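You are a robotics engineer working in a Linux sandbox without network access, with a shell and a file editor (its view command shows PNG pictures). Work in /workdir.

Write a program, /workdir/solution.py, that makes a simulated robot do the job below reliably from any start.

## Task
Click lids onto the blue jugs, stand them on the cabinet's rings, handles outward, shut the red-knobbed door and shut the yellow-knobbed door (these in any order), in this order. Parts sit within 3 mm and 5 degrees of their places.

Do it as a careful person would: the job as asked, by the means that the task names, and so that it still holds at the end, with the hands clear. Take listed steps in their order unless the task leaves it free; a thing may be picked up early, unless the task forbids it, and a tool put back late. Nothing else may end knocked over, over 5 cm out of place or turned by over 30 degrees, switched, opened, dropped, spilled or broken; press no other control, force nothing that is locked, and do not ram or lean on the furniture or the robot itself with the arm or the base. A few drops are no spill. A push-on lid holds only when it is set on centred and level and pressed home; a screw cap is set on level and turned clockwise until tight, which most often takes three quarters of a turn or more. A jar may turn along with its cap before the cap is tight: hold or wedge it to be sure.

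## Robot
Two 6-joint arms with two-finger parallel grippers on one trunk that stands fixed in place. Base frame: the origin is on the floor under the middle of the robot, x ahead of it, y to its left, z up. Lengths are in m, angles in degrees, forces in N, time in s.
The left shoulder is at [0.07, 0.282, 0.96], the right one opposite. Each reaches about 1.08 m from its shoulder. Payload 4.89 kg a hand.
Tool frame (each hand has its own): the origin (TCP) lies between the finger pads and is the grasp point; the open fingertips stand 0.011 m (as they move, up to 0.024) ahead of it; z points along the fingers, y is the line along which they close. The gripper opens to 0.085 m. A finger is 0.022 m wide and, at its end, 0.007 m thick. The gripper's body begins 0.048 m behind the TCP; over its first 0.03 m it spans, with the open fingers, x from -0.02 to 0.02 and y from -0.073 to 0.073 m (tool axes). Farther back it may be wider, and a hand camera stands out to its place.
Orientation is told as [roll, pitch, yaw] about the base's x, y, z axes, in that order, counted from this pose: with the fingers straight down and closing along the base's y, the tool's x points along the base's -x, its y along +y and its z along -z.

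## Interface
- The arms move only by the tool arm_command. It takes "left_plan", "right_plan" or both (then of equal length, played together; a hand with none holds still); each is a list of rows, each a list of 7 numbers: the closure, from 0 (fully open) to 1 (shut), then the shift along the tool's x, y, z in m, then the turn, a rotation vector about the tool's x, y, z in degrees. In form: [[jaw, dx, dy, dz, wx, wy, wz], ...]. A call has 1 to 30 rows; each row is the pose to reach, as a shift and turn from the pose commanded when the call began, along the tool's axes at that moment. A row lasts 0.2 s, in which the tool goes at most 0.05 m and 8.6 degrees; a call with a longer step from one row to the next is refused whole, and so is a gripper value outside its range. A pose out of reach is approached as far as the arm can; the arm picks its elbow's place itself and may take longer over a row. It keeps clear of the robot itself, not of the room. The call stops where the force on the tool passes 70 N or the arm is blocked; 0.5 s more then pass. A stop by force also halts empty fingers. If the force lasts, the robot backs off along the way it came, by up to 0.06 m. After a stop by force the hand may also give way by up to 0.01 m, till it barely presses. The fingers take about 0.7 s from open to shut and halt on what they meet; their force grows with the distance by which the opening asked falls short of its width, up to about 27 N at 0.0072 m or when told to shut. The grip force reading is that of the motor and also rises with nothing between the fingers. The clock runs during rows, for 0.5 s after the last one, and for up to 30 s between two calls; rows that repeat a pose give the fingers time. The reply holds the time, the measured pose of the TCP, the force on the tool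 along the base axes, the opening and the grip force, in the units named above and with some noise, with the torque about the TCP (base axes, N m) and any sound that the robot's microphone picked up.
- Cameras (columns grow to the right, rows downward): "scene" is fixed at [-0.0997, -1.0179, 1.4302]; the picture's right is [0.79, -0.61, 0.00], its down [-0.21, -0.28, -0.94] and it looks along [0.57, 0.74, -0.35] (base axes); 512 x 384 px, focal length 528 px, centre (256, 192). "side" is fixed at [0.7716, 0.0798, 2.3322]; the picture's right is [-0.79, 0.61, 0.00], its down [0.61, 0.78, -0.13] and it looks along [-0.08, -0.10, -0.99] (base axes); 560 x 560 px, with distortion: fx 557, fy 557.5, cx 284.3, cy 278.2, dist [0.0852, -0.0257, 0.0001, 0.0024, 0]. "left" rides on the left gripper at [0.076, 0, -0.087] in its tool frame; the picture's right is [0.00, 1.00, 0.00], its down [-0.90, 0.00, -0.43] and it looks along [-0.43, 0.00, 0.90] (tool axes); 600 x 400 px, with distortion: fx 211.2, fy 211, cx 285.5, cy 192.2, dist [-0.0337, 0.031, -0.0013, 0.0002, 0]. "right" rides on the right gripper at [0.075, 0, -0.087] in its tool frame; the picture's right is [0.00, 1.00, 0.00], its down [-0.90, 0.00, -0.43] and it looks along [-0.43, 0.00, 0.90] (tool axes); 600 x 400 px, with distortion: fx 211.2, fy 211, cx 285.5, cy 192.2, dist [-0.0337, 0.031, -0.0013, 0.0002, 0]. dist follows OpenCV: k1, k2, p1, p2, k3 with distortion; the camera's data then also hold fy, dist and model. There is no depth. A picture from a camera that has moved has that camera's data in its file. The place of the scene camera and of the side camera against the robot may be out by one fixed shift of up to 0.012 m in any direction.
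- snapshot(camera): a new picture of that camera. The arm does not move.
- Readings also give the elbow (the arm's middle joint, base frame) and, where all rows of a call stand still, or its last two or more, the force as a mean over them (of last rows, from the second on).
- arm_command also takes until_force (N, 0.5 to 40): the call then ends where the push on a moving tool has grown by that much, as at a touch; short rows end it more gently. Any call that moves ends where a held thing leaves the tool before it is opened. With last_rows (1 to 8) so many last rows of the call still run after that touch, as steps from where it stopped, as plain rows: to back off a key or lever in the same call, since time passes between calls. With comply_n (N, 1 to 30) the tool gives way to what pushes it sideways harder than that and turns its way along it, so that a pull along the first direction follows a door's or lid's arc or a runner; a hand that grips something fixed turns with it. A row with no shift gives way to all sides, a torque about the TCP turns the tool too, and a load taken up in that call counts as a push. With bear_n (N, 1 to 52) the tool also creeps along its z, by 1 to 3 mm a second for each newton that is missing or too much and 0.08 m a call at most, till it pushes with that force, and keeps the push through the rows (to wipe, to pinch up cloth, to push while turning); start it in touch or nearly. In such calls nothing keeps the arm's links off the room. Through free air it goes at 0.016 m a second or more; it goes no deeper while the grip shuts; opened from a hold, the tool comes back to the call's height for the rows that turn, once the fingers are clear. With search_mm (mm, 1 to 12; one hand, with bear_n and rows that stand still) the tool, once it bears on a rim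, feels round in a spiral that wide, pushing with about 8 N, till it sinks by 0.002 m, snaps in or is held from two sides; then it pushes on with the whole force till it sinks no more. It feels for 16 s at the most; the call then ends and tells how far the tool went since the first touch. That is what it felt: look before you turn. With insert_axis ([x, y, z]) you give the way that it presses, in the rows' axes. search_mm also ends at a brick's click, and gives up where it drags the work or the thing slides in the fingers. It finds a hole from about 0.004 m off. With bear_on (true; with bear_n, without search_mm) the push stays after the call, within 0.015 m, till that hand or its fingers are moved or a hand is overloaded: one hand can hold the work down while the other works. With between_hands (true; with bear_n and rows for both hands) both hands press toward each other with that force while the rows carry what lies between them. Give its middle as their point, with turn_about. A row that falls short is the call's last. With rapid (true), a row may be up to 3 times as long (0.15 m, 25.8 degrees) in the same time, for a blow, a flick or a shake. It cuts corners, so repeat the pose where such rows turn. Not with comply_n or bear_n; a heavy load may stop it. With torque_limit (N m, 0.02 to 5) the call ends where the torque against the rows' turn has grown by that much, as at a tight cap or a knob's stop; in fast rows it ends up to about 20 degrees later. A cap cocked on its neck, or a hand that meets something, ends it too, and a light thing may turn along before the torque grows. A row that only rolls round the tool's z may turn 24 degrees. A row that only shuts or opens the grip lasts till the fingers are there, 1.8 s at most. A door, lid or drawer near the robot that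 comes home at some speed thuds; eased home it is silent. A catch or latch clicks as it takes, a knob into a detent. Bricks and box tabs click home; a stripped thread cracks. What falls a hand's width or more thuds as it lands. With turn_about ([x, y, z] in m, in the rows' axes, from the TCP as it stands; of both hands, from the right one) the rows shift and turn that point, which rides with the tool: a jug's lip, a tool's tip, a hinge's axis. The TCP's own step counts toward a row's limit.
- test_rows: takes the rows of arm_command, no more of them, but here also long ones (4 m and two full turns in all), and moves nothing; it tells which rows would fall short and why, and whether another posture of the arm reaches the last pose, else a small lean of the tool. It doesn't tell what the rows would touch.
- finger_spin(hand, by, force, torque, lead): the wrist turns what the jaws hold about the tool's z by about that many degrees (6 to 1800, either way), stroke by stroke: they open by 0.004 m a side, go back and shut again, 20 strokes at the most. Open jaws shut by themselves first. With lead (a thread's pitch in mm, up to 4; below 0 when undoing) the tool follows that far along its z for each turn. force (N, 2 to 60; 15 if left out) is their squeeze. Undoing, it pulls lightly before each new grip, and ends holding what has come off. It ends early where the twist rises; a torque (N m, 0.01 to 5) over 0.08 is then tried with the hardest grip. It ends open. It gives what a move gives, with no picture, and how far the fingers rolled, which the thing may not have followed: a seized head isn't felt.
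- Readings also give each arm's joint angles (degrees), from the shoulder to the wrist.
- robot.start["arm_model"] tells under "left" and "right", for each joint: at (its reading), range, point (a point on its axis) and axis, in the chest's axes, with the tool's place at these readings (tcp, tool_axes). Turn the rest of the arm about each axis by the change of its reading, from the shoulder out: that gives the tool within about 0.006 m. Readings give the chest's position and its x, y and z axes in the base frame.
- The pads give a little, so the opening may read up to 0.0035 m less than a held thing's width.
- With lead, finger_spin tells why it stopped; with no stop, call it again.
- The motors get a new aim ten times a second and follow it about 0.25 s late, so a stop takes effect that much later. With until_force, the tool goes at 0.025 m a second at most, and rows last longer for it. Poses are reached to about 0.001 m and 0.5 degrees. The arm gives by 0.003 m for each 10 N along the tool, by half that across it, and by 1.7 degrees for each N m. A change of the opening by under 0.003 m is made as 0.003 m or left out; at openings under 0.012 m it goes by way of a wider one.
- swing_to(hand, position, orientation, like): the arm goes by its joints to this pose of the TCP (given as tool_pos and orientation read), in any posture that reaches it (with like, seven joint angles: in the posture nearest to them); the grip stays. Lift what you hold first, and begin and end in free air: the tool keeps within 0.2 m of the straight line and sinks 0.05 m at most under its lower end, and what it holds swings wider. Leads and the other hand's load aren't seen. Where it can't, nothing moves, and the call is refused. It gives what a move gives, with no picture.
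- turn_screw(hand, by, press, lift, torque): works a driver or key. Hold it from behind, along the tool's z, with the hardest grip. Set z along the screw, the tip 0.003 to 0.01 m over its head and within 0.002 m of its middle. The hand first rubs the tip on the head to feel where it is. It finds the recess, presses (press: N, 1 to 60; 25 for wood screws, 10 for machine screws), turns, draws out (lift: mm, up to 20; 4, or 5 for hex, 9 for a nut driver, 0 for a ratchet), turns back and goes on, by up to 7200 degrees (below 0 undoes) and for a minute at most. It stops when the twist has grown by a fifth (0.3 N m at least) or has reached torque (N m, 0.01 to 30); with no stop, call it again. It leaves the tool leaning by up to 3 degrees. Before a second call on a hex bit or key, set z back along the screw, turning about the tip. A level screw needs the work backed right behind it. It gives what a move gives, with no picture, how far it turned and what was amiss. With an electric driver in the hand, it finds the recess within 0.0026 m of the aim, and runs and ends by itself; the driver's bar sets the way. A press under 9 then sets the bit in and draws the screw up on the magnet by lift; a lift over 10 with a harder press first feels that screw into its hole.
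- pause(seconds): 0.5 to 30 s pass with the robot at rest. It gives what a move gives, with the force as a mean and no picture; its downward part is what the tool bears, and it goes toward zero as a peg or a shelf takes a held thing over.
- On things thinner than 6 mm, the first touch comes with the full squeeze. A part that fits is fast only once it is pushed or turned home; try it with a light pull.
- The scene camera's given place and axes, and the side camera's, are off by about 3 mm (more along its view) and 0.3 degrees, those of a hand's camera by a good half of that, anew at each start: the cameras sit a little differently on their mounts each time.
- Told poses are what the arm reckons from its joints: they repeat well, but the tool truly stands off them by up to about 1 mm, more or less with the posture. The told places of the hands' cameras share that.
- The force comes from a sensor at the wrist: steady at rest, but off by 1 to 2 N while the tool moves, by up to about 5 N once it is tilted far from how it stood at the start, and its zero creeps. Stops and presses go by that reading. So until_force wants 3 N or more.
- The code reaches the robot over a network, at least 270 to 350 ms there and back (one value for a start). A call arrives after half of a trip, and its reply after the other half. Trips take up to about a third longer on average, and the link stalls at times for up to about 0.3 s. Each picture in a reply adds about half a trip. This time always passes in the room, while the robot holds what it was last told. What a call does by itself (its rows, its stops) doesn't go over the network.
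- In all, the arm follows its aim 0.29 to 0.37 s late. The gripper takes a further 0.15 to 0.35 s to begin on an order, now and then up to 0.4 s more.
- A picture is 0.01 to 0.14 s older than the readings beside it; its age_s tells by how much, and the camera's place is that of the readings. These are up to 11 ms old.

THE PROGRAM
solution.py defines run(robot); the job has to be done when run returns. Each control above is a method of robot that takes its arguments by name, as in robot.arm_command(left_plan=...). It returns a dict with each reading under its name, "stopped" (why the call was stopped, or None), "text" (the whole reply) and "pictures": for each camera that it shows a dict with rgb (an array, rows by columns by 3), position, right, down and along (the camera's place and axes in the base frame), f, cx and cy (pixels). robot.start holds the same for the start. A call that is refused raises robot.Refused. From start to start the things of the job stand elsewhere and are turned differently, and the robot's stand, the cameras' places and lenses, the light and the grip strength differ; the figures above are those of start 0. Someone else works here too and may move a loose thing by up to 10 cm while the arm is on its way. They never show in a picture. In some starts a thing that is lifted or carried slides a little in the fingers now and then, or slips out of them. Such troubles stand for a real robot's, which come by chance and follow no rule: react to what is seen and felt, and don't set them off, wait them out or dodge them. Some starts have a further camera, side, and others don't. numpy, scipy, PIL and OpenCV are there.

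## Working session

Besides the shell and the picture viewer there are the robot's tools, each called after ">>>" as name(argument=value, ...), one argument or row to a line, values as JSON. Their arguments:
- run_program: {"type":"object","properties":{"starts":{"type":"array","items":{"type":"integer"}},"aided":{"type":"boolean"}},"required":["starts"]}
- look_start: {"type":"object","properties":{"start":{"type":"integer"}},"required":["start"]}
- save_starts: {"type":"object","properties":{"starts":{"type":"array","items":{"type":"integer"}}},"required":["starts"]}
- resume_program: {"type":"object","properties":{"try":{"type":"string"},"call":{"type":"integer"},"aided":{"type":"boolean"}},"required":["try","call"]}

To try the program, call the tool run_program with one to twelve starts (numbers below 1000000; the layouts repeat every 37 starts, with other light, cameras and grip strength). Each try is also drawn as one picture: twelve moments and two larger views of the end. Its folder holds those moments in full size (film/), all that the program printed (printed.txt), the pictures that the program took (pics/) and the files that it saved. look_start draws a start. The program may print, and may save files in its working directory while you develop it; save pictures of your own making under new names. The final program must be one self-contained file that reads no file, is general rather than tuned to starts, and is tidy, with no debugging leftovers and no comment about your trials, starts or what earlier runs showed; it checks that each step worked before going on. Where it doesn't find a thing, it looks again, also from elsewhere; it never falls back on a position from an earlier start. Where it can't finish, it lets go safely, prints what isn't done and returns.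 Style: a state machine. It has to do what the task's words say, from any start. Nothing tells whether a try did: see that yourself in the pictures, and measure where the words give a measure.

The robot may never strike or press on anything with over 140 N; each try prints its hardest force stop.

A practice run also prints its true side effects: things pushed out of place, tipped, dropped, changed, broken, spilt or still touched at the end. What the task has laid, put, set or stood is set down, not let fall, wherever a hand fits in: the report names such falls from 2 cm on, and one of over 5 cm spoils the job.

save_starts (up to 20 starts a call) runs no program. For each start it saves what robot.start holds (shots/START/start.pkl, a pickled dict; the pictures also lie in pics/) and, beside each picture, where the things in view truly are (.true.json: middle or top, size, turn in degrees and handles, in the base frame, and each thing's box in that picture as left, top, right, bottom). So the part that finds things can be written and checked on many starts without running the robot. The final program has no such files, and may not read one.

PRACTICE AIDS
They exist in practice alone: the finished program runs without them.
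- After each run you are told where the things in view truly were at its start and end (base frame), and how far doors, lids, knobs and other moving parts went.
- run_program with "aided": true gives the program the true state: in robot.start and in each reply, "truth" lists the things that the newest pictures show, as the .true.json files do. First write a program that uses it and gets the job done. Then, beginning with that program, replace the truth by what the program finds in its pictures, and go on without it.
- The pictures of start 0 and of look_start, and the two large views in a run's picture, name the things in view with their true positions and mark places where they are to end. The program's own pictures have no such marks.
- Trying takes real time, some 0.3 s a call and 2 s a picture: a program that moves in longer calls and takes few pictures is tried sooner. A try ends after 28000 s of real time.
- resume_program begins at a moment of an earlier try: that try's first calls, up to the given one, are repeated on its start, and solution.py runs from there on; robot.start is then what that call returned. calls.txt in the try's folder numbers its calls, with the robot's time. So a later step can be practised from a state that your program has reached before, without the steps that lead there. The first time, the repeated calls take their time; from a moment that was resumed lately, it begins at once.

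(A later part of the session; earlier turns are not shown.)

```bash
cd /workdir/dev; cat p1_geometry.py p2_world.py
```

```text
"""Clicks lids onto the blue jugs, stands them on the cabinet's rings with the handles outward
and shuts both doors.

A state machine (Job) drives the work. Things are found by fitting their known shapes to the
pictures of the hand cameras; every move is planned against a model of the scene.
Poses are 4 x 4 matrices in the base frame; lengths are in m, angles in degrees.
"""
import contextlib
import functools
import itertools
from collections import Counter
from dataclasses import dataclass, field, replace

import cv2
import numpy as np
from scipy import ndimage, special
from scipy.spatial.transform import Rotation

# ---------------------------------------------------------------------------- shapes of the things

# Jug frame: origin in the middle of the foot, z up the axis, x toward the handle.
JUG_HEIGHT = 0.147
JUG_FOOT_RADIUS = 0.0355
JUG_RIM_RADIUS = 0.0454
# The ways it lies: its middle's height, its axis' rise and its handle's turn from straight down.
LYING_WAYS = {'left': (0.0405, 3.8, 66.0), 'right': (0.0405, 3.8, -66.0),
              'on handle': (0.083, 10.0, 0.0), 'propped': (0.077, 45.0, 0.0)}
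HANDLE_WIDTH = 0.023
HANDLE_THICKNESS = 0.009
# Along the handle: the distance from the axis, the height, the thickness and the width.
HANDLE = np.array([[0.0460, 0.1386, 0.0092, 0.0239], [0.0720, 0.1353, 0.0100, 0.0226],
                   [0.0788, 0.1280, 0.0094, 0.0224], [0.0810, 0.1200, 0.0090, 0.0222],
                   [0.0815, 0.1000, 0.0086, 0.0205], [0.0813, 0.0818, 0.0082, 0.0189],
                   [0.0784, 0.0603, 0.0068, 0.0162], [0.0764, 0.0463, 0.0061, 0.0134]])

# Lid frame: origin in the middle of the plug's end, z up, x along the tab.
LID_RADIUS = 0.0446
LID_PLUG_RADIUS = 0.0425
LID_FLANGE = 0.025
LID_HEIGHT = 0.046
LID_SEAT = 0.128
TAB_LENGTH = 0.032
TAB_WIDTH = 0.012

# Cabinet frame: origin on the board midway between the hinges, x to the right, y into the cabinet.
CABINET_HALF_WIDTH = 0.1835
CABINET_DEPTH = 0.157
CABINET_HEIGHT = 0.255
CABINET_WALL = 0.0115
CABINET_FLOOR = 0.0095
RING_RADIUS = 0.041
RING_LINE = 0.004
RING_SPOTS = np.array([[-0.1125, 0.095], [0.0, 0.095], [0.1125, 0.095]])
JUG_COUNT = len(RING_SPOTS)
DOOR_WIDTH = 0.183
DOOR_THICKNESS = 0.013
DOOR_OPEN, DOOR_STOP = 112.0, 120.0
DOOR_SIDE = {'red': -1, 'yellow': 1}
KNOB = (0.1676, 0.0276, 0.150)
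KNOB_RADIUS = 0.012
BOARD_X, BOARD_Y, BOARD_THICKNESS = 0.43, (-0.186, 0.174), 0.012
TABLE_EDGE = -0.21

X, Y, Z = np.eye(3)

# ---------------------------------------------------------------------------------------- poses


def shift(x=0.0, y=0.0, z=0.0):
    pose = np.eye(4)
    pose[:3, 3] = x, y, z
    return pose


def turn(axis, degrees):
    pose = np.eye(4)
    pose[:3, :3] = Rotation.from_rotvec(np.multiply(axis, degrees), degrees=True).as_matrix()
    return pose


def nudge(values):
    """The pose given by a shift (m) and a rotation vector (rad)."""
    pose = shift(*values[:3])
    pose[:3, :3] = Rotation.from_rotvec(values[3:]).as_matrix()
    return pose


inverse = np.linalg.inv
FINGERS_DOWN = np.diag([-1.0, 1.0, -1.0, 1.0])


def hand_pose(point, heading=0.0, lean=0.0, roll=0.0):
    """The tool at a point, its fingers leaning from straight down toward a heading."""
    return shift(*point) @ turn(Z, heading) @ turn(Y, -lean) @ FINGERS_DOWN @ turn(Z, roll)


def apply(pose, points):
    return np.asarray(points, float) @ np.swapaxes(pose[..., :3, :3], -1, -2) + (
        pose[..., None, :3, 3] if pose.ndim > 2 else pose[:3, 3])


def unit(vectors):
    return vectors / np.maximum(np.linalg.norm(vectors, axis=-1, keepdims=True), 1e-12)


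def wrap(degrees):
    return (degrees + 180.0) % 360.0 - 180.0


def heading_of(vector):
    return np.degrees(np.arctan2(vector[1], vector[0]))


def tilt_of(pose):
    return np.degrees(np.arccos(np.clip(pose[2, 2], -1.0, 1.0)))


def gap(a, b):
    """The distance and the angle between two poses."""
    cosine = (np.sum(a[..., :3, :3] * b[..., :3, :3], axis=(-1, -2)) - 1.0) / 2.0
    return (np.linalg.norm(a[..., :3, 3] - b[..., :3, 3], axis=-1),
            np.degrees(np.arccos(np.clip(cosine, -1.0, 1.0))))


def along(a, b, parts):
    """The poses at these parts of the straight way from a to b."""
    parts = np.asarray(parts)[:, None]
    swing = Rotation.from_matrix(a[:3, :3].T @ b[:3, :3]).as_rotvec()
    poses = np.tile(np.eye(4), (len(parts), 1, 1))
    poses[:, :3, :3] = a[:3, :3] @ Rotation.from_rotvec(parts * swing).as_matrix()
    poses[:, :3, 3] = a[:3, 3] + parts * (b[:3, 3] - a[:3, 3])
    return poses


def between(a, b, step, step_angle):
    """Evenly spaced poses on the straight way from a to b, without a and with b."""
    distance, angle = gap(a, b)
    count = int(max(1, np.ceil(distance / step), np.ceil(angle / step_angle)))
    return along(a, b, np.arange(1, count + 1) / count)


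def circle(radius, height, count=48):
    angle = np.arange(count) * 2.0 * np.pi / count
    return np.stack([radius * np.cos(angle), radius * np.sin(angle), np.full(count, height)], 1)


def beads(a, b, radius, count):
    """A row of spheres (x, y, z, radius) from a to b."""
    return np.c_[np.linspace(a, b, count), np.full(count, radius)]


def moved(pose, spheres):
    return np.c_[apply(pose, spheres[:, :3]), spheres[:, 3]]


def jug_radius(height):
    return np.interp(height, [0.0, 0.12, JUG_HEIGHT], [JUG_FOOT_RADIUS, 0.043, JUG_RIM_RADIUS])


def standing(x, y, z, heading):
    return shift(x, y, z) @ turn(Z, heading)


def lying(x, y, z, heading, way):
    """A jug on its side on a top at height z, its middle over x, y and its mouth toward the heading."""
    height, rise, roll = LYING_WAYS[way]
    return standing(x, y, z + height, heading) @ turn(Y, 90.0 - rise) @ standing(0.0, 0.0, -JUG_HEIGHT / 2, roll)
# ------------------------------------------------------------------------------ the scene's model


@dataclass(eq=False)
class Solid:
    """A box with half sizes, grown by a radius in its own x and y."""
    pose: np.ndarray
    half: tuple
    radius: float = 0.0
    support: bool = False

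    def distance(self, points):
        pose = self.pose.astype(np.float32)
        out = np.abs((points - pose[:3, 3]) @ pose[:3, :3]) - np.float32(self.half)
        x, y, z = out[..., 0], out[..., 1], out[..., 2]
        flat = (np.hypot(np.maximum(x, 0), np.maximum(y, 0))
                + np.minimum(np.maximum(x, y), 0) - np.float32(self.radius))
        return np.hypot(np.maximum(flat, 0), np.maximum(z, 0)) + np.minimum(np.maximum(flat, z), 0)


def box(frame, x, y, z, support=False):
    low, high = np.sort(np.array([x, y, z], float), axis=1).T
    return Solid(frame @ shift(*(low + high) / 2), tuple((high - low) / 2), 0.0, support)


def drum(frame, radius, low, high):
    return Solid(frame @ shift(z=(low + high) / 2), (0.0, 0.0, (high - low) / 2), radius)


def rod(a, b, radius):
    frame = shift(*a)
    frame[:3, :3] = Rotation.align_vectors([b - a], [Z])[0].as_matrix()
    return drum(frame, radius, -radius, np.linalg.norm(b - a) + radius)


@dataclass(eq=False)
class Lid:
    pose: np.ndarray
    failures: Counter = field(default_factory=Counter)  # by hand and kind of grasp
    left: list = field(default_factory=list)  # the poses that it was taken from
    missed: bool = False  # it may well not be at its pose any more
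    name = 'lid'
    upright = True

    @property
    def middle(self):
        return apply(self.pose, [0.0, 0.0, LID_FLANGE])

    def turn_tab(self, degrees):
        self.pose = self.pose @ turn(Z, degrees)

    def solids(self):
        return [drum(self.pose, LID_RADIUS, 0.0, 0.029),
                box(self.pose, (-TAB_LENGTH / 2, TAB_LENGTH / 2), (-TAB_WIDTH / 2, TAB_WIDTH / 2),
                    (0.029, LID_HEIGHT))]

    def spheres(self):
        return np.c_[np.r_[circle(0.032, 0.012, 12), [[0.0, 0.0, 0.012]]], np.full(13, 0.0125)]


@dataclass(eq=False)
class Jug:
    pose: np.ndarray
    tab: float = None  # the turn of its lid's tab from the handle; None without a lid
    clicked: bool = False
    placed: bool = False
    failures: Counter = field(default_factory=Counter)
    left: list = field(default_factory=list)
    missed: bool = False
    name = 'jug'

    @property
    def upright(self):
        return tilt_of(self.pose) < 30.0

    @property
    def lidded(self):
        return self.tab is not None

    @property
    def middle(self):
        return apply(self.pose, [0.0, 0.0, JUG_HEIGHT / 2])

    def turn_tab(self, degrees):
        self.tab = (self.tab or 0.0) + degrees

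    def seat(self):
        """The pose of its lid in its own frame."""
        return standing(0.0, 0.0, LID_SEAT, self.tab or 0.0)

    def solids(self):
        half = HANDLE_WIDTH / 2
        parts = [drum(self.pose, jug_radius(0.07), 0.0, 0.07),
                 drum(self.pose, JUG_RIM_RADIUS + 0.001, 0.07, JUG_HEIGHT),
                 box(self.pose, (0.04, 0.084), (-half, half), (0.13, 0.145)),
                 box(self.pose, (0.072, 0.087), (-half, half), (0.045, 0.13))]
        return parts + (Lid(self.pose @ self.seat()).solids() if self.lidded else [])

    def spheres(self):
        parts = [[[0.0, 0.0, h, jug_radius(h)] for h in (0.037, 0.06, 0.083, 0.104)],
                 np.c_[circle(0.024, 0.012, 8), np.full(8, 0.012)],
                 np.c_[circle(0.032, 0.136, 10), np.full(10, 0.015)],
                 [[r, 0.0, h, 0.011] for r, h in HANDLE[1:, :2]]]
        if self.lidded:
            parts.append([[0.0, 0.0, LID_SEAT + 0.03, 0.02]])
        return np.concatenate(parts)


@dataclass
class Scene:
    cabinet: np.ndarray = None
    doors: dict = field(default_factory=lambda: dict.fromkeys(DOOR_SIDE, DOOR_STOP))
    jugs: list = field(default_factory=list)
    lids: list = field(default_factory=list)
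    surveyed: bool = True

    def local(self, points):
        return apply(inverse(self.cabinet), points)

    def door_frame(self, colour, angle=None):
        """Origin at the hinge's foot, x along the door, y out of its outer face (mirrored for one door)."""
        side = DOOR_SIDE[colour]
        angle = self.doors[colour] if angle is None else angle
        return (self.cabinet @ shift(side * CABINET_HALF_WIDTH) @ turn(Z, side * angle)
                @ np.diag([-side, -1.0, 1.0, 1.0]))

    def door_solids(self, colour, angle=None):
        frame = self.door_frame(colour, angle)
        along, out, up = KNOB
        return [box(frame, (0.0, DOOR_WIDTH), (0.0, DOOR_THICKNESS), (0.0, CABINET_HEIGHT)),
                box(frame, (along - 0.013, along + 0.013), (0.0, out + 0.008), (up - 0.013, up + 0.013))]

    def free_swing(self, colour, goal=DOOR_OPEN):
        """The angle nearest to the goal that a door can be swung to without pushing a jug or a lid."""
        spheres = np.concatenate([np.zeros((0, 4))] + [moved(thing.pose, thing.spheres())
                                                       for thing in self.jugs + self.lids])
        angles = np.linspace(self.doors[colour], goal, 30)
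        rooms = np.array([clearance_of(spheres[None, :, :3], spheres[:, 3], self.door_solids(colour, angle))[0]
                          for angle in angles])
        pushing = (rooms[1:] < 0.003) & (rooms[1:] < rooms[:-1])
        return angles[pushing.argmax()] if pushing.any() else goal

    def ring(self, index):
        """The pose of a jug that stands on a ring with its handle outward."""
        return self.cabinet @ standing(*RING_SPOTS[index], CABINET_FLOOR, -90.0)

    def nearest_ring(self, jug):
        return min(map(self.ring, range(JUG_COUNT)), key=lambda ring: gap(ring, jug.pose)[0])

    def free_rings(self, jug):
        """The numbers of the rings that no other jug stands on."""
        return [index for index in range(JUG_COUNT)
                if all(gap(self.ring(index), other.pose)[0] > 0.05 for other in self.jugs if other is not jug)]

    def inside(self, points):
        x, y, _ = np.moveaxis(self.local(points), -1, 0)
        return (abs(x) < CABINET_HALF_WIDTH) & (0.0 < y) & (y < CABINET_DEPTH)

    def top_under(self, points, radius=0.0):
        """The height of what a thing with a foot of that radius stands on at each point."""
        x, y, _ = np.moveaxis(self.local(points), -1, 0)
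        on_board = (abs(x) < BOARD_X + radius) & (BOARD_Y[0] - radius < y) & (y < BOARD_Y[1] + radius)
        return self.cabinet[2, 3] + self.inside(points) * CABINET_FLOOR - ~on_board * BOARD_THICKNESS

    def edge_toll(self, points):
        """What it costs to carry a thing through each point: much near and beyond the table's edge."""
        _, y, z = np.moveaxis(self.local(points), -1, 0)
        return 8.0 * special.expit((TABLE_EDGE + 0.25 * z - y) / 0.025)

    def rests(self, thing):
        """Whether a thing's pose has it down on a top."""
        spheres = moved(thing.pose, thing.spheres())
        return (spheres[:, 2] - spheres[:, 3] - self.top_under(spheres[:, :3])).min() < 0.008

    def steady(self, jug):
        """Whether a jug stands well away from the board's edge, so that it can be pressed on."""
        tops = self.top_under(apply(jug.pose, circle(0.02, 0.0, 8)))
        return jug.upright and tilt_of(jug.pose) < 3.0 and np.ptp(tops) == 0.0

    def walls(self):
        frame, wide, inner = self.cabinet, CABINET_HALF_WIDTH, CABINET_HALF_WIDTH - CABINET_WALL
        depth, height = (0.0, CABINET_DEPTH), (0.0, CABINET_HEIGHT)
        return [box(frame, (-wide, -inner), depth, height), box(frame, (inner, wide), depth, height),
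                box(frame, (-wide, wide), (CABINET_DEPTH - 0.008, CABINET_DEPTH), height)]

    def has_room_for(self, thing):
        """Whether a supposed thing stays out of the furniture and the doors, or nearly."""
        spheres = moved(thing.pose, thing.spheres())
        solids = self.walls() + [self.door_solids(colour)[0] for colour in DOOR_SIDE]
        solids += [solid for solid in self.furniture() if solid.support]
        return clearance_of(spheres[None, :, :3], spheres[:, 3], solids)[0] > -0.013

    def screens(self, without=()):
        """What may hide a thing from a camera."""
        rail = box(self.cabinet, (-CABINET_HALF_WIDTH, CABINET_HALF_WIDTH), (0.0, CABINET_WALL),
                   (CABINET_HEIGHT - 0.013, CABINET_HEIGHT))
        doors = [self.door_solids(colour)[0] for colour in DOOR_SIDE if colour not in without]
        things = [solid for thing in self.jugs + self.lids if thing not in without for solid in thing.solids()[:2]]
        return self.walls() + [rail] + doors + things

    def furniture(self):
        """The cabinet, what it stands on, and the parts of the room that the arms keep out of."""
        frame, wide, table = self.cabinet, CABINET_HALF_WIDTH, -BOARD_THICKNESS
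        back = max([0.27] + [self.local(thing.middle)[1] + 0.12 for thing in self.jugs + self.lids])
        return self.walls() + [
            box(frame, (-wide, wide), (0.0, CABINET_DEPTH), (CABINET_HEIGHT - 0.013, CABINET_HEIGHT)),
            box(frame, (-wide, wide), (0.0, CABINET_DEPTH), (-0.1, CABINET_FLOOR), support=True),
            box(frame, (-BOARD_X, BOARD_X), BOARD_Y, (-0.1, 0.0), support=True),
            box(frame, (-BOARD_X, BOARD_X), (BOARD_Y[1] - 0.01, BOARD_Y[1]), (0.0, 0.012), support=True),
            box(frame, (-1.5, 1.5), (TABLE_EDGE, 1.0), (-0.7, table), support=True),
            box(frame, (-0.45, 1.5), (back, 1.0), (table, 0.22)),
            box(frame, (-1.5, -0.45), (back + 0.02, 1.0), (table, 0.03)),
            box(frame, (0.60, 1.5), (-1.5, TABLE_EDGE), (-0.7, 1.5))]

    def solids(self, without=()):
        if self.cabinet is None:
            return [box(np.eye(4), (0.3, 2.0), (-2.0, 2.0), (0.0, 1.02))]
        solids = self.furniture()
        if not self.surveyed:
            solids.append(box(self.cabinet, (-1.0, 1.0), (TABLE_EDGE, 0.3), (0.0, LID_SEAT + LID_HEIGHT)))
        for colour in DOOR_SIDE:
            if colour not in without:
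                solids += self.door_solids(colour)
        for thing in self.jugs + self.lids:
            if thing not in without:
                solids += thing.solids()
        return solids


def clearance_of(points, radii, solids):
    """For each set of spheres, the least distance to the solids (cut off at 0.06 m)."""
    points, radii = points.astype(np.float32), radii.astype(np.float32)
    least = np.full(len(points), 0.06, np.float32)
    if not points.size:
        return least
    middle = (points.min(axis=1) + points.max(axis=1)) / 2
    extent = (np.linalg.norm(points - middle[:, None], axis=2) + radii).max(axis=1)
    for solid in solids:
        near = np.flatnonzero(solid.distance(middle) - extent < least)
        if near.size:
            least[near] = np.minimum(least[near], (solid.distance(points[near]) - radii).min(axis=1))
    return least


# ------------------------------------------------------------------------------ the robot's model

FULL_OPENING = 0.085


def tip_reach(opening):
    """How far the fingertips stand ahead of the TCP."""
    return np.sqrt(0.0571 ** 2 - (opening / 2 - 0.005) ** 2) - 0.0325


def finger_spheres(opening):
    half, tip = opening / 2, tip_reach(opening)
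    elbow = np.interp(opening, [0.0, 0.045, FULL_OPENING], [0.056, 0.061, 0.063]), tip - 0.096
    knuckle = half + 0.024, tip - 0.052
    one = np.concatenate([
        [[x, half + 0.0055, tip - back, 0.0058] for x in (-0.0055, 0.0055) for back in (0.005, 0.017, 0.03)],
        [[0.0, half + 0.012, tip - 0.042, 0.012]],
        *[beads((x, *knuckle), (x, *elbow), 0.009, 4) for x in (-0.009, 0.009)]])
    return np.r_[one, one * [1, -1, 1, 1]]


HAND_SPHERES = np.concatenate([
    beads((0, -0.02, -0.07), (0, 0.02, -0.07), 0.024, 3),
    beads((0, 0, -0.105), (0, 0, -0.205), 0.042, 5),
    beads((0.083, 0, -0.101), (0.05, 0, -0.118), 0.02, 2),
    [[-0.043, y, z, 0.017] for y in (-0.01, 0.01) for z in (-0.096, -0.112)]])


class Kinematics:
    """Closed-form inverse kinematics of one arm, with the elbow up and the wrist not flipped."""

    def __init__(self, model, chest):
        points = apply(chest, model['point'])
        across = unit(chest[:3, :3] @ model['axis'][1])
        self.sign = np.sign(model['axis'][0][2])
        self.base = points[0]

        def flat(vector):
            return np.linalg.norm(vector - (vector @ across) * across)

        tcp, fingers = apply(chest, model['tcp']), chest[:3, :3] @ model['tool_axes'][2]
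        link = unit(chest[:3, :3] @ model['axis'][5])
        self.upper, self.fore = flat(points[3] - points[1]), flat(points[4] - points[3])
        self.link = abs((tcp - points[4]) @ link)
        self.tool = (tcp - points[5]) @ fingers
        self.offset = (points[5] - self.base) @ across
        self.limits = np.delete(np.array(model['range']), 2, axis=0) + [6.0, -6.0]
        self.limits[1:3, 0] = -45.0, 14.0
        self.limits[4] = 20.0, 143.0

    def solve(self, poses):
        """Joint angles, whether they are allowed, and the arm's corner points for each pose."""
        fingers = poses[:, :3, 2]
        wrist = poses[:, :3, 3] - self.tool * fingers - self.base
        out = np.hypot(wrist[:, 0], wrist[:, 1])
        swing = np.arctan2(wrist[:, 1], wrist[:, 0]) - np.arcsin(np.clip(self.offset / out, -1, 1))
        ahead = np.stack([np.cos(swing), np.sin(swing), 0 * swing], 1)
        across = np.cross(Z, ahead)
        link = unit(np.cross(fingers, across))
        joint = wrist - self.link * link
        reach, height = np.sum(joint * ahead, 1), joint[:, 2]
        cosine = (reach ** 2 + height ** 2 - self.upper ** 2 - self.fore ** 2) / (2 * self.upper * self.fore)
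        elbow = np.arccos(np.clip(cosine, -1, 1))
        shoulder = np.arctan2(reach, height) - np.arctan2(self.fore * np.sin(elbow),
                                                          self.upper + self.fore * np.cos(elbow))

        def about(axis, a, b):
            return np.arctan2(np.sum(np.cross(a, b) * axis, 1), np.sum(a * b, 1))

        angles = np.degrees(np.stack([
            self.sign * swing, shoulder, elbow,
            shoulder + elbow - np.arctan2(np.sum(link * ahead, 1), link[:, 2]) + np.pi / 2,
            np.pi / 2 - self.sign * about(link, np.cross(across, link), fingers),
            self.sign * about(fingers, -link, poses[:, :3, 0])], 1))
        angles[:, 3] = wrap(angles[:, 3] - 100.0) + 100.0
        allowed = np.all((angles > self.limits[:, 0]) & (angles < self.limits[:, 1]), 1) & (out > 0.19)
        bend = self.upper * (np.sin(shoulder)[:, None] * ahead + np.cos(shoulder)[:, None] * Z)
        inward = self.offset * across
        corners = self.base + np.stack([inward, bend + inward, bend, joint - 1.1 * inward,
                                        joint - 0.02 * link, wrist + 0.02 * link], 1)
        return angles, allowed, corners

    @staticmethod
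    def spheres(corners):
        """The middles and radii of spheres round the upper arm, the forearm and the wrist."""
        rows = [(0, 1, 0.062, 6), (2, 3, 0.052, 8), (3, 4, 0.048, 4), (4, 5, 0.048, 4)]
        points = [np.linspace(corners[:, a], corners[:, b], count, axis=1) for a, b, _, count in rows]
        return np.concatenate(points, 1), np.concatenate([np.full(n, r) for _, _, r, n in rows])

    def solids(self, pose):
        corners = self.solve(pose[None])[2][0]
        return [rod(corners[a], corners[a + 1], 0.085) for a in range(5)] + [
            drum(pose, 0.1, -self.tool - 0.06, 0.03)]


def trunk_solids(chest, arms):
    return [box(chest, (-0.1, 0.155), (-0.55, 0.55), (-0.22, -0.155)), drum(chest, 0.07, -1.0, 1.0)] + [
        drum(shift(*arm.base), 0.095, -0.17, 0.1) for arm in arms]


class Space:
    """Where one arm, with its fingers' opening and its load, can go among solids."""

    MARGIN = 0.022

    def __init__(self, kinematics, solids, trunk, opening, load=None):
        self.kinematics, self.solids, self.trunk = kinematics, solids, trunk
        self.fingers = finger_spheres(opening)
        self.load = np.zeros((0, 4)) if load is None else load

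    def clearance(self, poses, touching=False):
        """The room left at each pose, -1 where it is out of reach. With touching, the load and
        the fingers may come down to what supports things."""
        _, allowed, corners = self.kinematics.solve(poses)
        room = np.full(len(poses), -1.0)
        poses, corners = poses[allowed], corners[allowed]
        arm, arm_radii = self.kinematics.spheres(corners)
        solids = self.solids + self.trunk
        upright = [solid for solid in solids if not solid.support]
        hand = apply(poses, HAND_SPHERES[:, :3])
        load = apply(poses, self.load[:, :3])
        parts = [clearance_of(arm[:, 1:6], arm_radii[1:6], self.solids),
                 clearance_of(arm[:, 6:], arm_radii[6:], solids),
                 clearance_of(hand, HAND_SPHERES[:, 3], solids),
                 clearance_of(apply(poses, self.fingers[:, :3]), self.fingers[:, 3],
                              upright if touching else solids),
                 clearance_of(load, self.load[:, 3], upright if touching else solids)]
        ends = np.concatenate([hand, load[:, :4]], 1)
        radii = np.r_[HAND_SPHERES[:, 3], self.load[:4, 3]]
        own = np.linalg.norm(ends[:, :, None] - arm[:, None, :13], axis=3) - radii[:, None] - arm_radii[:13]
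        room[allowed] = np.min(parts + [own.min(axis=(1, 2), initial=1.0)], axis=0)
        return room

    def line_room(self, a, b, touching=False):
        """The poses on the straight way from a to b and the room at each; -1 where a joint would jump."""
        poses = np.concatenate([a[None], between(a, b, 0.012, 3.0)])
        angles, allowed, _ = self.kinematics.solve(poses)
        if not allowed[1:].all() or np.abs(np.diff(angles, axis=0)).max() > 15.0:
            return poses, np.full(len(poses), -1.0)
        return poses, self.clearance(poses, touching)

    def blocked(self, a, b):
        """Whether the hand or the load plainly runs into a solid between poses a and b; one of them is many."""
        probes = np.r_[HAND_SPHERES[[1, 4]], self.load[:1]]
        points = np.linspace(*np.broadcast_arrays(apply(a, probes[:, :3]), apply(b, probes[:, :3])), 12, axis=1)
        return clearance_of(points[:, 1:-1].reshape(len(points), -1, 3), np.tile(probes[:, 3], 10), self.solids) < -0.01

    def length(self, a, b, toll):
        """How long the straight ways from a to b count, with the toll for where the load passes."""
        distance, angle = gap(a, b)
        if toll is None:
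            return np.hypot(distance, 0.002 * angle)
        here, there = (pose[..., :3, :] @ np.r_[self.load[:, :3].mean(axis=0), 1.0] for pose in (a, b))
        tolls = [toll(here + part * (there - here)) for part in np.arange(0.1, 1.0, 0.2)]
        return np.hypot(distance, 0.002 * angle) + distance * np.mean(tolls, axis=0)

    def route(self, start, goal, toll=None):
        """Way points to the goal, with two corners at most and room to spare; None if there are none."""
        ends = np.array([start, goal])
        end_room = self.clearance(ends)
        if end_room[1] < 0.0:
            return None

        def free(a, b):
            poses, room = self.line_room(a, b)
            distance, angle = gap(poses[:, None], ends[None])
            needed = (end_room - 0.002 + 0.1 * (distance + 0.001 * angle)).min(axis=1)
            return bool(np.all(room[1:] >= np.clip(needed[1:], -0.01, self.MARGIN)))

        if free(start, goal):
            return [goal]
        nodes = self.corners(start, goal)
        if not len(nodes):
            return None
        first, last = (np.where(self.blocked(end, nodes), np.inf, self.length(end, nodes, toll)) for end in ends)
        cost = first[:, None] + self.length(nodes[:, None], nodes[None], toll) + last[None] + 0.05
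        cost[np.diag_indices(len(nodes))] -= 0.05
        cost[gap(nodes[:, None], nodes[None])[1] > 170.0] = np.inf
        leaves, arrives = {}, {}
        for _ in range(1500):
            i, j = np.unravel_index(np.argmin(cost), cost.shape)
            if cost[i, j] == np.inf:
                break
            if i not in leaves:
                leaves[i] = free(start, nodes[i])
                cost[i, self.blocked(nodes[i], nodes) if leaves[i] else slice(None)] = np.inf
            elif j not in arrives:
                arrives[j] = free(nodes[j], goal)
                cost[:, j] += 0.0 if arrives[j] else np.inf
            elif i == j or free(nodes[i], nodes[j]):
                return [nodes[i], goal] if i == j else [nodes[i], nodes[j], goal]
            else:
                cost[i, j] = np.inf
        return None

    def corners(self, start, goal, count=260):
        """Free poses to route through; they keep the load as level as it is at one of the ends."""
        rng = np.random.default_rng(0)
        nodes = []
        for end in (start, goal):
            inward = unit((self.kinematics.base - end[:3, 3]) * [1, 1, 0])
            for up, back in itertools.product((0.0, 0.05, 0.1, 0.16, 0.23, 0.27, 0.3), (-0.05, 0.0, 0.08, 0.16)):
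                nodes += [shift(*(up * Z + back * inward)) @ end, shift(z=up) @ end @ shift(z=-back - 0.05)]
        low = np.minimum(start[:3, 3], goal[:3, 3]) - [0.25, 0.25, 0.0]
        high = np.maximum(start[:3, 3], goal[:3, 3]) + [0.12, 0.2, 0.3]
        for _ in range(4 * count):
            end = (start, goal)[rng.integers(2)]
            if not len(self.load) and rng.random() < 0.3:
                end = FINGERS_DOWN
            node = turn(Z, rng.choice([0.0, rng.normal(0.0, 40.0), rng.uniform(-180.0, 180.0)])) @ end
            node[:3, 3] = rng.uniform(low, high)
            nodes.append(node)
        nodes = np.array(nodes)
        return nodes[self.clearance(nodes) > self.MARGIN][:count]
```

```bash
cd /workdir/dev; cat p3_plans.py
```

```text
# ---------------------------------------------------------------------------- grasps and transfers


@dataclass(eq=False)
class Grasp:
    kind: str
    tool: np.ndarray  # the tool's pose in the thing's frame
    opening: float  # of the fingers on their way in and out
    width: float  # of what they close on
    cost: float


def tab_grasps(seat=np.eye(4)):
    grasps = []
    for heading, lean in itertools.product((0, 180), (0, 15, -15, 28, -28, 40)):
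        sine, cosine = np.sin(np.radians(lean)), np.cos(np.radians(lean))
        height = 0.030 + 0.011 * abs(sine) + tip_reach(TAB_WIDTH) * cosine
        tool = seat @ turn(Z, heading) @ hand_pose((-0.017 * sine, 0.0, height), 0.0, lean)
        grasps.append(Grasp('tab', tool, 0.04, TAB_WIDTH, (lean / 40) ** 2 + 0.2 * (lean < 0)))
    return grasps


def handle_grasps():
    """Pinches of the handle's two edges at its bend, where the jug can't swing between the pads."""
    return [Grasp('shelve' if lean > 50 else 'handle',
                  hand_pose((0.074, 0.0, 0.133), 180.0, lean, roll) @ shift(z=-0.001 - 0.003 * (lean < 50)),
                  0.042, HANDLE_WIDTH, abs(lean - 65) / 30 if lean > 50 else 0.4)
            for lean, roll in [(65, 0), (55, 0), (73, 0), (40, 0), (25, 0), (10, 0), (25, 180), (10, 180)]]


def clear_of_jug(grasps):
    """Those of the grasps in which the hand has room beside the jug that it takes."""
    solids, kept = Jug(np.eye(4)).solids(), []
    for grasp in grasps:
        spheres = np.r_[HAND_SPHERES, finger_spheres(FULL_OPENING)] if grasp.kind == 'body' else HAND_SPHERES
        if clearance_of(apply(grasp.tool[None], spheres[:, :3]), spheres[:, 3], solids)[0] > -0.002:
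            kept.append(grasp)
    return kept


@functools.cache
def rim_grasps():
    grasps = []
    for azimuth, way, lean in itertools.product((60, 90, 120, 150, 210, 240, 270, 300), (90, -90),
                                                (0, 15, -15, 30, -30, 45, -45)):
        depth = 0.010 / np.cos(np.radians(lean)) + 0.0055 * abs(np.tan(np.radians(lean)))
        tool = (turn(Z, azimuth) @ hand_pose((0.0435, 0.0, JUG_HEIGHT - 0.009), way, lean)
                @ shift(z=depth - tip_reach(0.0)))
        grasps.append(Grasp('rim', tool, 0.03, 0.007, 0.8 + (lean / 45) ** 2 / 2 + 0.4 * (120 < azimuth < 240)))
    return grasps


@functools.cache
def flat_grasps():
    """Pinches of the handle's inner and outer face, from beside the jug."""
    grasps = []
    for side, roll, lean in itertools.product((1, -1), (0, 180), (148, 135, 120, 105, 90, 75, 60, 45, 35)):
        sine, cosine = np.sin(np.radians(lean)), abs(np.cos(np.radians(lean)))
        tool = hand_pose((0.0815, -side * 0.006, 0.092), side * -90.0, lean, roll)
        tool = tool @ shift(z=-tip_reach(HANDLE_THICKNESS) - 0.0077 * cosine / sine)
        grasps.append(Grasp('flat', tool, 0.032, HANDLE_THICKNESS, 0.9 + abs(lean - 60) / 150))
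    return grasps


@functools.cache
def body_grasps():
    """Grips across the body of a lying jug near its foot, where that is narrow enough."""
    ways = ((68, 0.035, 0.007), (90, 0.035, 0.002), (112, 0.03, 0.005), (135, 0.022, 0.002), (158, 0.018, 0.002))
    return clear_of_jug(
        Grasp('body', turn(Z, azimuth) @ hand_pose((0.0, 0.0, height), 180.0, lean, roll) @ shift(z=-short),
              FULL_OPENING, 2 * jug_radius(height), 1.6 + lean / 200)
        for azimuth in np.arange(67.5, 300.0, 22.5) for lean, height, short in ways for roll in (0, 180))


def grasps_of(thing):
    if isinstance(thing, Lid):
        return tab_grasps()
    grasps = flat_grasps() + (handle_grasps() if thing.upright else body_grasps())
    return grasps + (tab_grasps(thing.seat()) if thing.lidded else rim_grasps())


@dataclass(eq=False)
class Transfer:
    """One pick and place."""
    hand: object
    thing: object
    grasp: Grasp
    target: np.ndarray
    cost: float
    onto: Jug = None  # the jug that a lid goes onto
    door: tuple = None  # a door that has to make way first, and the angle for it


class Planner:
    """Chooses the hand, the grasp and the place for each move of a thing."""

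    LEAST_ROOM = 0.003
    WAY_IN = 0.06
    LIFT = 0.03
    SEAT_LIFT = 0.045
    SHELF_LIFT = 0.02
    SHELF_WAY = 0.165
    VIEW_RAY = 12.0  # from the fingers' direction to the middle of the camera's free view

    def __init__(self, scene, hands, trunk):
        self.scene, self.hands, self.trunk = scene, hands, trunk

    def space(self, hand, opening, load=None, without=(), parked=True):
        """The free space of a hand; the other one counts as parked or as where it is."""
        other = next(h for h in self.hands if h is not hand)
        solids = self.scene.solids(without) + other.kinematics.solids(other.park if parked else other.pose)
        return Space(hand.kinematics, solids, self.trunk, opening, load)

    def way_out(self, pose):
        """The poses that a thing passes on its straight ways up from where it rests."""
        if pose[2, 3] > self.scene.cabinet[2, 3] + 0.1:
            return [shift(z=self.SEAT_LIFT) @ pose]
        if not self.scene.inside(pose[:3, 3]):
            return [shift(z=self.LIFT) @ pose]
        raised = shift(z=self.SHELF_LIFT) @ pose
        return [raised, shift(*-self.SHELF_WAY * self.scene.cabinet[:3, 1]) @ raised]

    def prices(self, hand, thing, grasps, poses, without=()):
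        """For each pose and grasp, the cost of taking or leaving the thing there; inf if it can't be done."""
        poses = np.reshape(poses, (-1, 4, 4))
        clear = np.reshape([self.way_out(pose)[-1] for pose in poses], (-1, 4, 4))
        tools = np.reshape([grasp.tool for grasp in grasps], (-1, 4, 4))
        held = poses[:, None] @ tools
        room = np.full(held.shape[:2], 0.06)
        for opening in {grasp.opening for grasp in grasps}:
            space = self.space(hand, opening, without=(thing, *without))
            for passed in (held, clear[:, None] @ tools, held @ shift(z=-self.WAY_IN),
                           held @ shift(z=-self.WAY_IN / 2)):
                left = (room > self.LEAST_ROOM) & [grasp.opening == opening for grasp in grasps]
                room[left] = np.minimum(room[left], space.clearance(passed[left], touching=True))
        angles = hand.kinematics.solve(held.reshape(-1, 4, 4))[0].reshape(*room.shape, 6)
        strain = np.maximum(35.0 - angles[..., 2], 0.0) / 30 + np.maximum(abs(angles[..., 5]) - 150, 0.0) / 20
        own = [grasp.cost / 2 + 0.4 * thing.failures[hand, grasp.kind] for grasp in grasps]
        middles = apply(poses, [apply(inverse(thing.pose), thing.middle)])
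        levers = abs(np.sum(np.cross(middles - held[..., :3, 3], Z) * held[..., :3, 1], axis=-1))
        sway = np.maximum(levers - 0.025, 0.0) * [30.0 * (grasp.kind in ('tab', 'flat')) for grasp in grasps]
        return np.where(room > self.LEAST_ROOM, own + strain + sway + np.maximum(0.025 - room, 0.0) * 50, np.inf)

    def spots(self, thing, upright=True):
        """Free poses on the board and on the table to leave a thing in, and what each costs."""
        scene = self.scene
        if upright:
            places = ([(x, -0.085, 0.0) for x in RING_SPOTS[:, 0]]
                      + [(s * x, y, 0.3) for s in (1, -1) for x in (0.3, 0.37, 0.49, 0.56)
                         for y in (-0.125, -0.06, 0.01, 0.08)])
            turns = [(heading,) for heading in range(-180, 180, 30)]
            feet = circle(JUG_FOOT_RADIUS + 0.012, 0.0, 8)
        else:
            places = [(s * x, y, 0.3) for s in (1, -1) for x in (0.32, 0.52, 0.55, 0.62)
                      for y in (-0.1, -0.06, 0.0, 0.08)]
            turns = list(itertools.product(range(-180, 180, 15), ('left', 'right')))
            feet = [(r, 0.0, h) for r in (0.0, 0.095) for h in (-0.01, JUG_HEIGHT + 0.01)]
        poses, costs = [], []
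        for (x, y, cost), turned in itertools.product(places, turns):
            top = scene.top_under(apply(scene.cabinet, (x, y, 0.0)))
            pose = scene.cabinet @ (standing if upright else lying)(x, y, top - scene.cabinet[2, 3], *turned)
            corners = apply(pose, feet)
            if np.all(scene.top_under(corners) == top) and scene.local(corners)[:, 1].min() > TABLE_EDGE + 0.02:
                poses.append(pose)
                costs.append(cost)
        poses, spheres = np.array(poses), thing.spheres()
        solids = [solid for solid in scene.solids((thing,)) + self.trunk if not solid.support]
        room = clearance_of(apply(poses, spheres[:, :3]), spheres[:, 3], solids)
        costs = np.array(costs) + (0.06 - room) * 10
        good = room > Space.MARGIN
        for pose in [thing.pose, *thing.left]:
            distance, angle = gap(poses, pose)
            good &= (distance > 0.03) | (angle > 20.0)
        return poses[good], costs[good]

    def transfers(self, thing, poses, rest):
        """The transfers that take a thing to one of the poses, given what each pose costs afterward."""
        poses, rest = poses[np.isfinite(rest)], rest[np.isfinite(rest)]
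        distance, angle = gap(poses, thing.pose)
        moves = []
        for hand in self.hands if len(poses) else ():
            grasps = grasps_of(thing)
            taking = self.prices(hand, thing, grasps, thing.pose)[0]
            grasps = [grasp for grasp, price in zip(grasps, taking) if price < np.inf]
            total = self.prices(hand, thing, grasps, poses) + taking[taking < np.inf]
            total += (rest + 1.0 + 2.0 * distance + angle / 600)[:, None]
            moves += [Transfer(hand, thing, grasps[k], poses[i], total[i, k])
                      for i, k in zip(*np.nonzero(total < np.inf))]
        return moves

    def onward_costs(self, jug, poses, goals, rest, grasps):
        """For each pose, what it costs to take the jug from there to the best of the goals."""
        goals, rest = goals[np.isfinite(rest)], rest[np.isfinite(rest)]
        costs = np.full(len(poses), np.inf)
        ways = 1.0 + 2.0 * gap(poses[:, None], goals[None])[0] + rest
        for hand in self.hands if len(goals) else ():
            taking = self.prices(hand, jug, grasps, poses)
            for k in np.flatnonzero(np.isfinite(taking).any(axis=0)):
                leaving = self.prices(hand, jug, grasps[k:k + 1], goals)[:, 0]
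                costs = np.minimum(costs, taking[:, k] + (ways + leaving).min(axis=1))
        return costs

    def overhang(self, move):
        """How much nearer to the table's edge than it has to the load comes on its way; None if there is no way."""
        hand, thing, grasp = move.hand, move.thing, move.grasp
        loaded = self.space(hand, grasp.width, moved(inverse(grasp.tool), thing.spheres()), (thing,))
        start, end = (self.way_out(pose)[-1] @ grasp.tool for pose in (thing.pose, move.target))
        way = loaded.route(start, end, self.scene.edge_toll)
        if way is None or self.space(hand, grasp.opening).route(
                hand.park, thing.pose @ grasp.tool @ shift(z=-self.WAY_IN)) is None:
            return None
        middle = apply(inverse(thing.pose @ grasp.tool), thing.middle)
        depths = [self.scene.local(apply(pose, middle))[1] for pose in [start, *way]]
        return min(depths[0], depths[-1], TABLE_EDGE + 0.06) - min(depths)

    def best(self, moves, sequel=None):
        """The cheapest move that can be routed, over the table if possible, and after which a sequel finds a move."""
        misses, second_best = Counter(), None
        for move in sorted(moves, key=lambda move: move.cost):
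            grasp, target = (move.hand, move.thing, move.grasp), move.target.tobytes()
            if misses[grasp] >= 2 or misses[target] or sum(misses.values()) >= 20:
                continue
            overhang = self.overhang(move)
            if overhang is None or (overhang > 0.01 and second_best):
                misses[grasp] += 1 if overhang is None else 2
                continue
            before, move.thing.pose = move.thing.pose, move.target
            leads_on = sequel is None or sequel() is not None
            move.thing.pose = before
            if not leads_on:
                misses[target] += 2
            elif overhang > 0.01:
                misses[grasp], second_best = 2, move
            else:
                return move
        return second_best

    def lid_transfers(self, jug, place):
        """The transfers of a loose lid onto a jug whose foot is at that place."""
        seats = np.array([standing(*place + LID_SEAT * Z, heading) for heading in range(-180, 180, 20)])
        moves, grasps = [], tab_grasps()
        for hand in self.hands:
            seating = self.prices(hand, Lid(np.eye(4)), grasps, seats, (jug,))
            for lid in self.scene.lids if np.isfinite(seating).any() else ():
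                distance, angle = gap(seats, lid.pose)
                total = (seating + self.prices(hand, lid, grasps, lid.pose)[0]
                         + (2.0 * distance + angle / 600 + jug.failures[hand, 'seat'])[:, None])
                moves += [Transfer(hand, lid, grasps[k], seats[i], total[i, k], jug)
                          for i, k in zip(*np.nonzero(total < np.inf))]
        return moves

    def lid_move(self, jugs):
        """A lid's transfer onto one of the jugs, chosen so that the other lids suit the other jugs."""
        lids, worst = self.scene.lids, 5.0
        moves = [move for jug in jugs if self.scene.steady(jug) for move in self.lid_transfers(jug, jug.pose[:3, 3])]
        pairs = {(jug, lid): min([m.cost for m in moves if m.onto is jug and m.thing is lid] + [worst])
                 for jug in jugs for lid in lids}
        for move in moves:
            others = [jug for jug in jugs if jug is not move.onto]
            move.cost = 1.1 * move.cost + min(
                sum(pairs[pair] for pair in zip(others, order))
                for order in itertools.permutations(lid for lid in lids if lid is not move.thing))
        return self.best(moves)

    def standing_move(self, jug):
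        """The first transfer toward standing a jug where one of the lids can go on it."""
        poses, costs = self.spots(jug)
        places, place_of = np.unique(poses[:, :3, 3].round(4), axis=0, return_inverse=True)
        seating = [min([move.cost for move in self.lid_transfers(jug, place)] + [np.inf]) for place in places]
        rest = costs + np.array(seating)[place_of.ravel()] / 2
        move = self.best(self.transfers(jug, poses, rest),
                         lambda: self.best(self.lid_transfers(jug, jug.pose[:3, 3])))
        if move is None:
            onward = self.onward_costs(jug, poses, poses, rest, handle_grasps() + rim_grasps()[::5])
            move = self.best(self.transfers(jug, poses, costs + onward))
        return move or self.turning_move(jug, poses, costs)

    def turning_move(self, jug, goals, rest):
        """A transfer that lays a lying jug down so that it can be stood up at one of the goals."""
        if jug.upright:
            return None
        poses, costs = self.spots(jug, upright=False)
        onward = self.onward_costs(jug, poses, goals, rest, [g for g in grasps_of(jug) if g.tool[2, 2] < 0.1])
        return self.best(self.transfers(jug, poses, costs + onward))

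    def shelving_move(self, jug):
        """The first transfer toward standing a jug on one of the free rings."""
        rings = self.scene.free_rings(jug)
        goals = np.reshape([self.scene.ring(index) for index in rings], (-1, 4, 4))
        goal_costs = np.array([0.5 * (index == 1) for index in rings])

        def direct():
            return self.best([move for move in self.transfers(jug, goals, goal_costs) if move.grasp.kind == 'shelve'])

        move = direct()
        if move is None:
            poses, costs = self.spots(jug)
            shelving = [grasp for grasp in handle_grasps() if grasp.kind == 'shelve']
            rest = costs + self.onward_costs(jug, poses, goals, goal_costs, shelving)
            move = self.best(self.transfers(jug, poses, rest), direct)
        if move is None:
            onward = self.onward_costs(jug, poses, poses, rest, handle_grasps() + tab_grasps(jug.seat()))
            move = self.best(self.transfers(jug, poses, costs + onward)) or self.turning_move(jug, poses, costs)
        return move

    def moves_aside(self, thing):
        """The transfers of a thing to the free places; to lie there if it can't be stood up."""
        moves = self.transfers(thing, *self.spots(thing))
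        return moves if moves or thing.upright else self.transfers(thing, *self.spots(thing, upright=False))

    def freeing_move(self, thing):
        """A transfer of a thing that becomes possible once the door beside it is swung."""
        scene = self.scene
        colour = next(colour for colour, side in DOOR_SIDE.items() if side * scene.local(thing.middle)[0] >= 0.0)
        for goal in (85.0, 65.0, 45.0, DOOR_STOP - 2.0):
            before, angle = scene.doors[colour], scene.free_swing(colour, goal)
            scene.doors[colour] = angle
            move = self.best(self.moves_aside(thing))
            scene.doors[colour] = before
            if move is not None and self.door_sweeps(colour, angle):
                return replace(move, door=(colour, angle))
        return None

    def clearing_move(self):
        """A transfer that takes a loose thing to a roomier place, first of all one that is hemmed in."""
        things = self.scene.lids + [jug for jug in self.scene.jugs if not jug.placed]
        moves = [self.best(self.moves_aside(thing)) for thing in things]
        freeing = (self.freeing_move(thing) for thing, move in zip(things, moves) if move is None)
        return next(filter(None, freeing), None) or min(filter(None, moves), key=lambda move: move.cost, default=None)

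    def next_move(self):
        """The next transfer of the job, lids first; None if there is none that can be done."""
        scene = self.scene
        loose = sorted((jug for jug in scene.jugs if not jug.placed),
                       key=lambda jug: (not jug.upright, not scene.inside(jug.middle), abs(scene.local(jug.middle)[0])))
        bare = [jug for jug in loose if not jug.lidded]
        if bare and scene.lids:
            moves = itertools.chain([self.lid_move(bare)], map(self.standing_move, bare))
        else:
            moves = (self.shelving_move(jug) for jug in loose if jug.clicked)
        return next(filter(None, moves), None)

    def refuges(self, hand, grasp):
        """The free poses that a hand can leave its load in, the nearest first."""
        thing = hand.load
        choices = [self.spots(thing)]
        if self.scene.rests(replace(thing, pose=thing.left[-1])):
            choices.append((thing.left[-1][None], [0.0]))
        if isinstance(thing, Jug):
            poses, costs = self.spots(thing, upright=False)
            choices.append((poses, costs + 3.0))
        poses, costs = (np.concatenate(column) for column in zip(*choices))
        distance, angle = gap(poses, thing.pose)
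        costs = costs + self.prices(hand, thing, [grasp], poses)[:, 0] + 4.0 * distance + angle / 200
        for index in np.argsort(costs)[:12]:
            if costs[index] < np.inf and self.route(hand, hand.holding(self.way_out(poses[index])[-1])):
                yield poses[index]

    def present_space(self, hand):
        """The free space of a hand as it is now, with its load."""
        if hand.load is None:
            return self.space(hand, hand.width, parked=False)
        return self.space(hand, hand.width, moved(hand.held, hand.load.spheres()), (hand.load,), parked=False)

    def route(self, hand, goal):
        """Way points from where a hand is to the goal, over the table with a load; None if there are none."""
        space = self.present_space(hand)
        if hand.load is not None:
            return space.route(hand.aim, goal, self.scene.edge_toll) or space.route(hand.aim, goal)
        way = space.route(hand.aim, goal)
        if way is None:
            legs = space.route(hand.park, goal), space.route(hand.aim, hand.park)
            way = legs[1] + legs[0] if all(legs) else None
        return way

    def way_back(self, hand):
        """The end of the short straight move that best frees a hand; None where it is free."""
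        space, pose = self.present_space(hand), hand.aim
        if space.clearance(pose[None])[0] > 0.015:
            return None
        ways = [-pose[:3, 2], Z, unit(Z - pose[:3, 2]), -self.scene.cabinet[:3, 1],
                unit(hand.kinematics.base - pose[:3, 3])]
        ends = [shift(*0.05 * way) @ pose for way in ways]
        rooms = [space.line_room(pose, end)[1] for end in ends]
        return ends[np.argmax([3.0 * room.min() + room.mean() for room in rooms])]

    def viewpoints(self, hand, points, distance, tilt, heading=None, near=None, without=()):
        """Tool poses from which the camera sees the points from about that distance, tilt (from
        straight down) and heading, the best first."""
        ray = turn(Y, -self.VIEW_RAY)[:3, 2]
        choices = np.array(list(itertools.product(range(-180, 180, 15), range(0, 71, 14), (1.0, 1.3))))
        poses = np.array([hand_pose(points.mean(axis=0), way, slant - self.VIEW_RAY)
                          @ shift(*-hand.eye - farther * distance * ray) for way, slant, farther in choices])
        ways, slants, farther = choices.T
        away, angle = gap(poses, hand.park if near is None else near)
        costs = abs(slants - tilt) / 50 + 2.0 * farther + 0.5 * away
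        costs += angle / 400 if heading is None else abs(wrap(ways - heading)) / 80
        free = np.flatnonzero(self.space(hand, hand.opening).clearance(poses) > Space.MARGIN)
        screens = self.scene.screens(without)
        costs[free] += [5.0 * hidden(apply(pose, hand.eye), points, screens).mean() for pose in poses[free]]
        return poses[free[np.argsort(costs[free])]]

    def past_load(self, view, points):
        """Tool poses near the present one from which the camera sees the points past its load, the best first."""
        hand = view.hand
        steps = np.concatenate([circle(radius, height, 12) for radius, height in ((0.06, 0.02), (0.085, 0.03))])
        poses = np.array([shift(*step) @ hand.aim for step in steps])
        poses = poses[self.present_space(hand).clearance(poses) > 0.015]
        merits = []
        for pose in poses:
            seen = apply(view.tool @ inverse(pose), points)
            ray = unit(seen.mean(axis=0) - view.camera[:3, 3])
            merits.append(view.sees(seen, hand.load.solids()).mean() - ray[2])
        return poses[np.argsort(np.negative(merits))]

    def door_sweeps(self, colour, goal):
        """Hands with the poses in which their shut fingers push a door round to an angle, the best first."""
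        scene = self.scene
        side = np.sign(scene.doors[colour] - goal + 1e-6)
        push = 0.15, DOOR_THICKNESS / 2 + side * (DOOR_THICKNESS / 2 + 0.014), CABINET_HEIGHT - 0.018
        angles = np.linspace(scene.doors[colour] + 12.0 * side, goal, 25)
        spots = [apply(scene.door_frame(colour, angle), push) for angle in angles]
        body = np.r_[HAND_SPHERES, finger_spheres(0.0)[7:15]]
        sweeps = []
        for hand in self.hands:
            space = self.space(hand, 0.0, without=(colour,))
            for heading, lean in itertools.product(range(-180, 180, 15), (0, 15, 30)):
                poses = np.array([hand_pose(spot, heading, lean) @ shift(z=-0.017) for spot in spots])
                joints = hand.kinematics.solve(poses)[0]
                room = space.clearance(poses).min()
                if room > 0.005 and abs(np.diff(joints, axis=0)).max() < 15.0:
                    room = min(room, *(clearance_of(apply(pose[None], body[:, :3]), body[:, 3],
                                                    scene.door_solids(colour, angle))[0]
                                       for pose, angle in zip(poses[::4], angles[::4])))
                    sweeps.append((lean / 30 + max(0.02 - room, 0.0) * 100 + max(35.0 - joints[:, 2].min(), 0.0) / 20
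                                   + abs(joints[:, 5]).max() / 300, hand, poses))
        return [sweep[1:] for sweep in sorted(sweeps, key=lambda sweep: sweep[0])]
```

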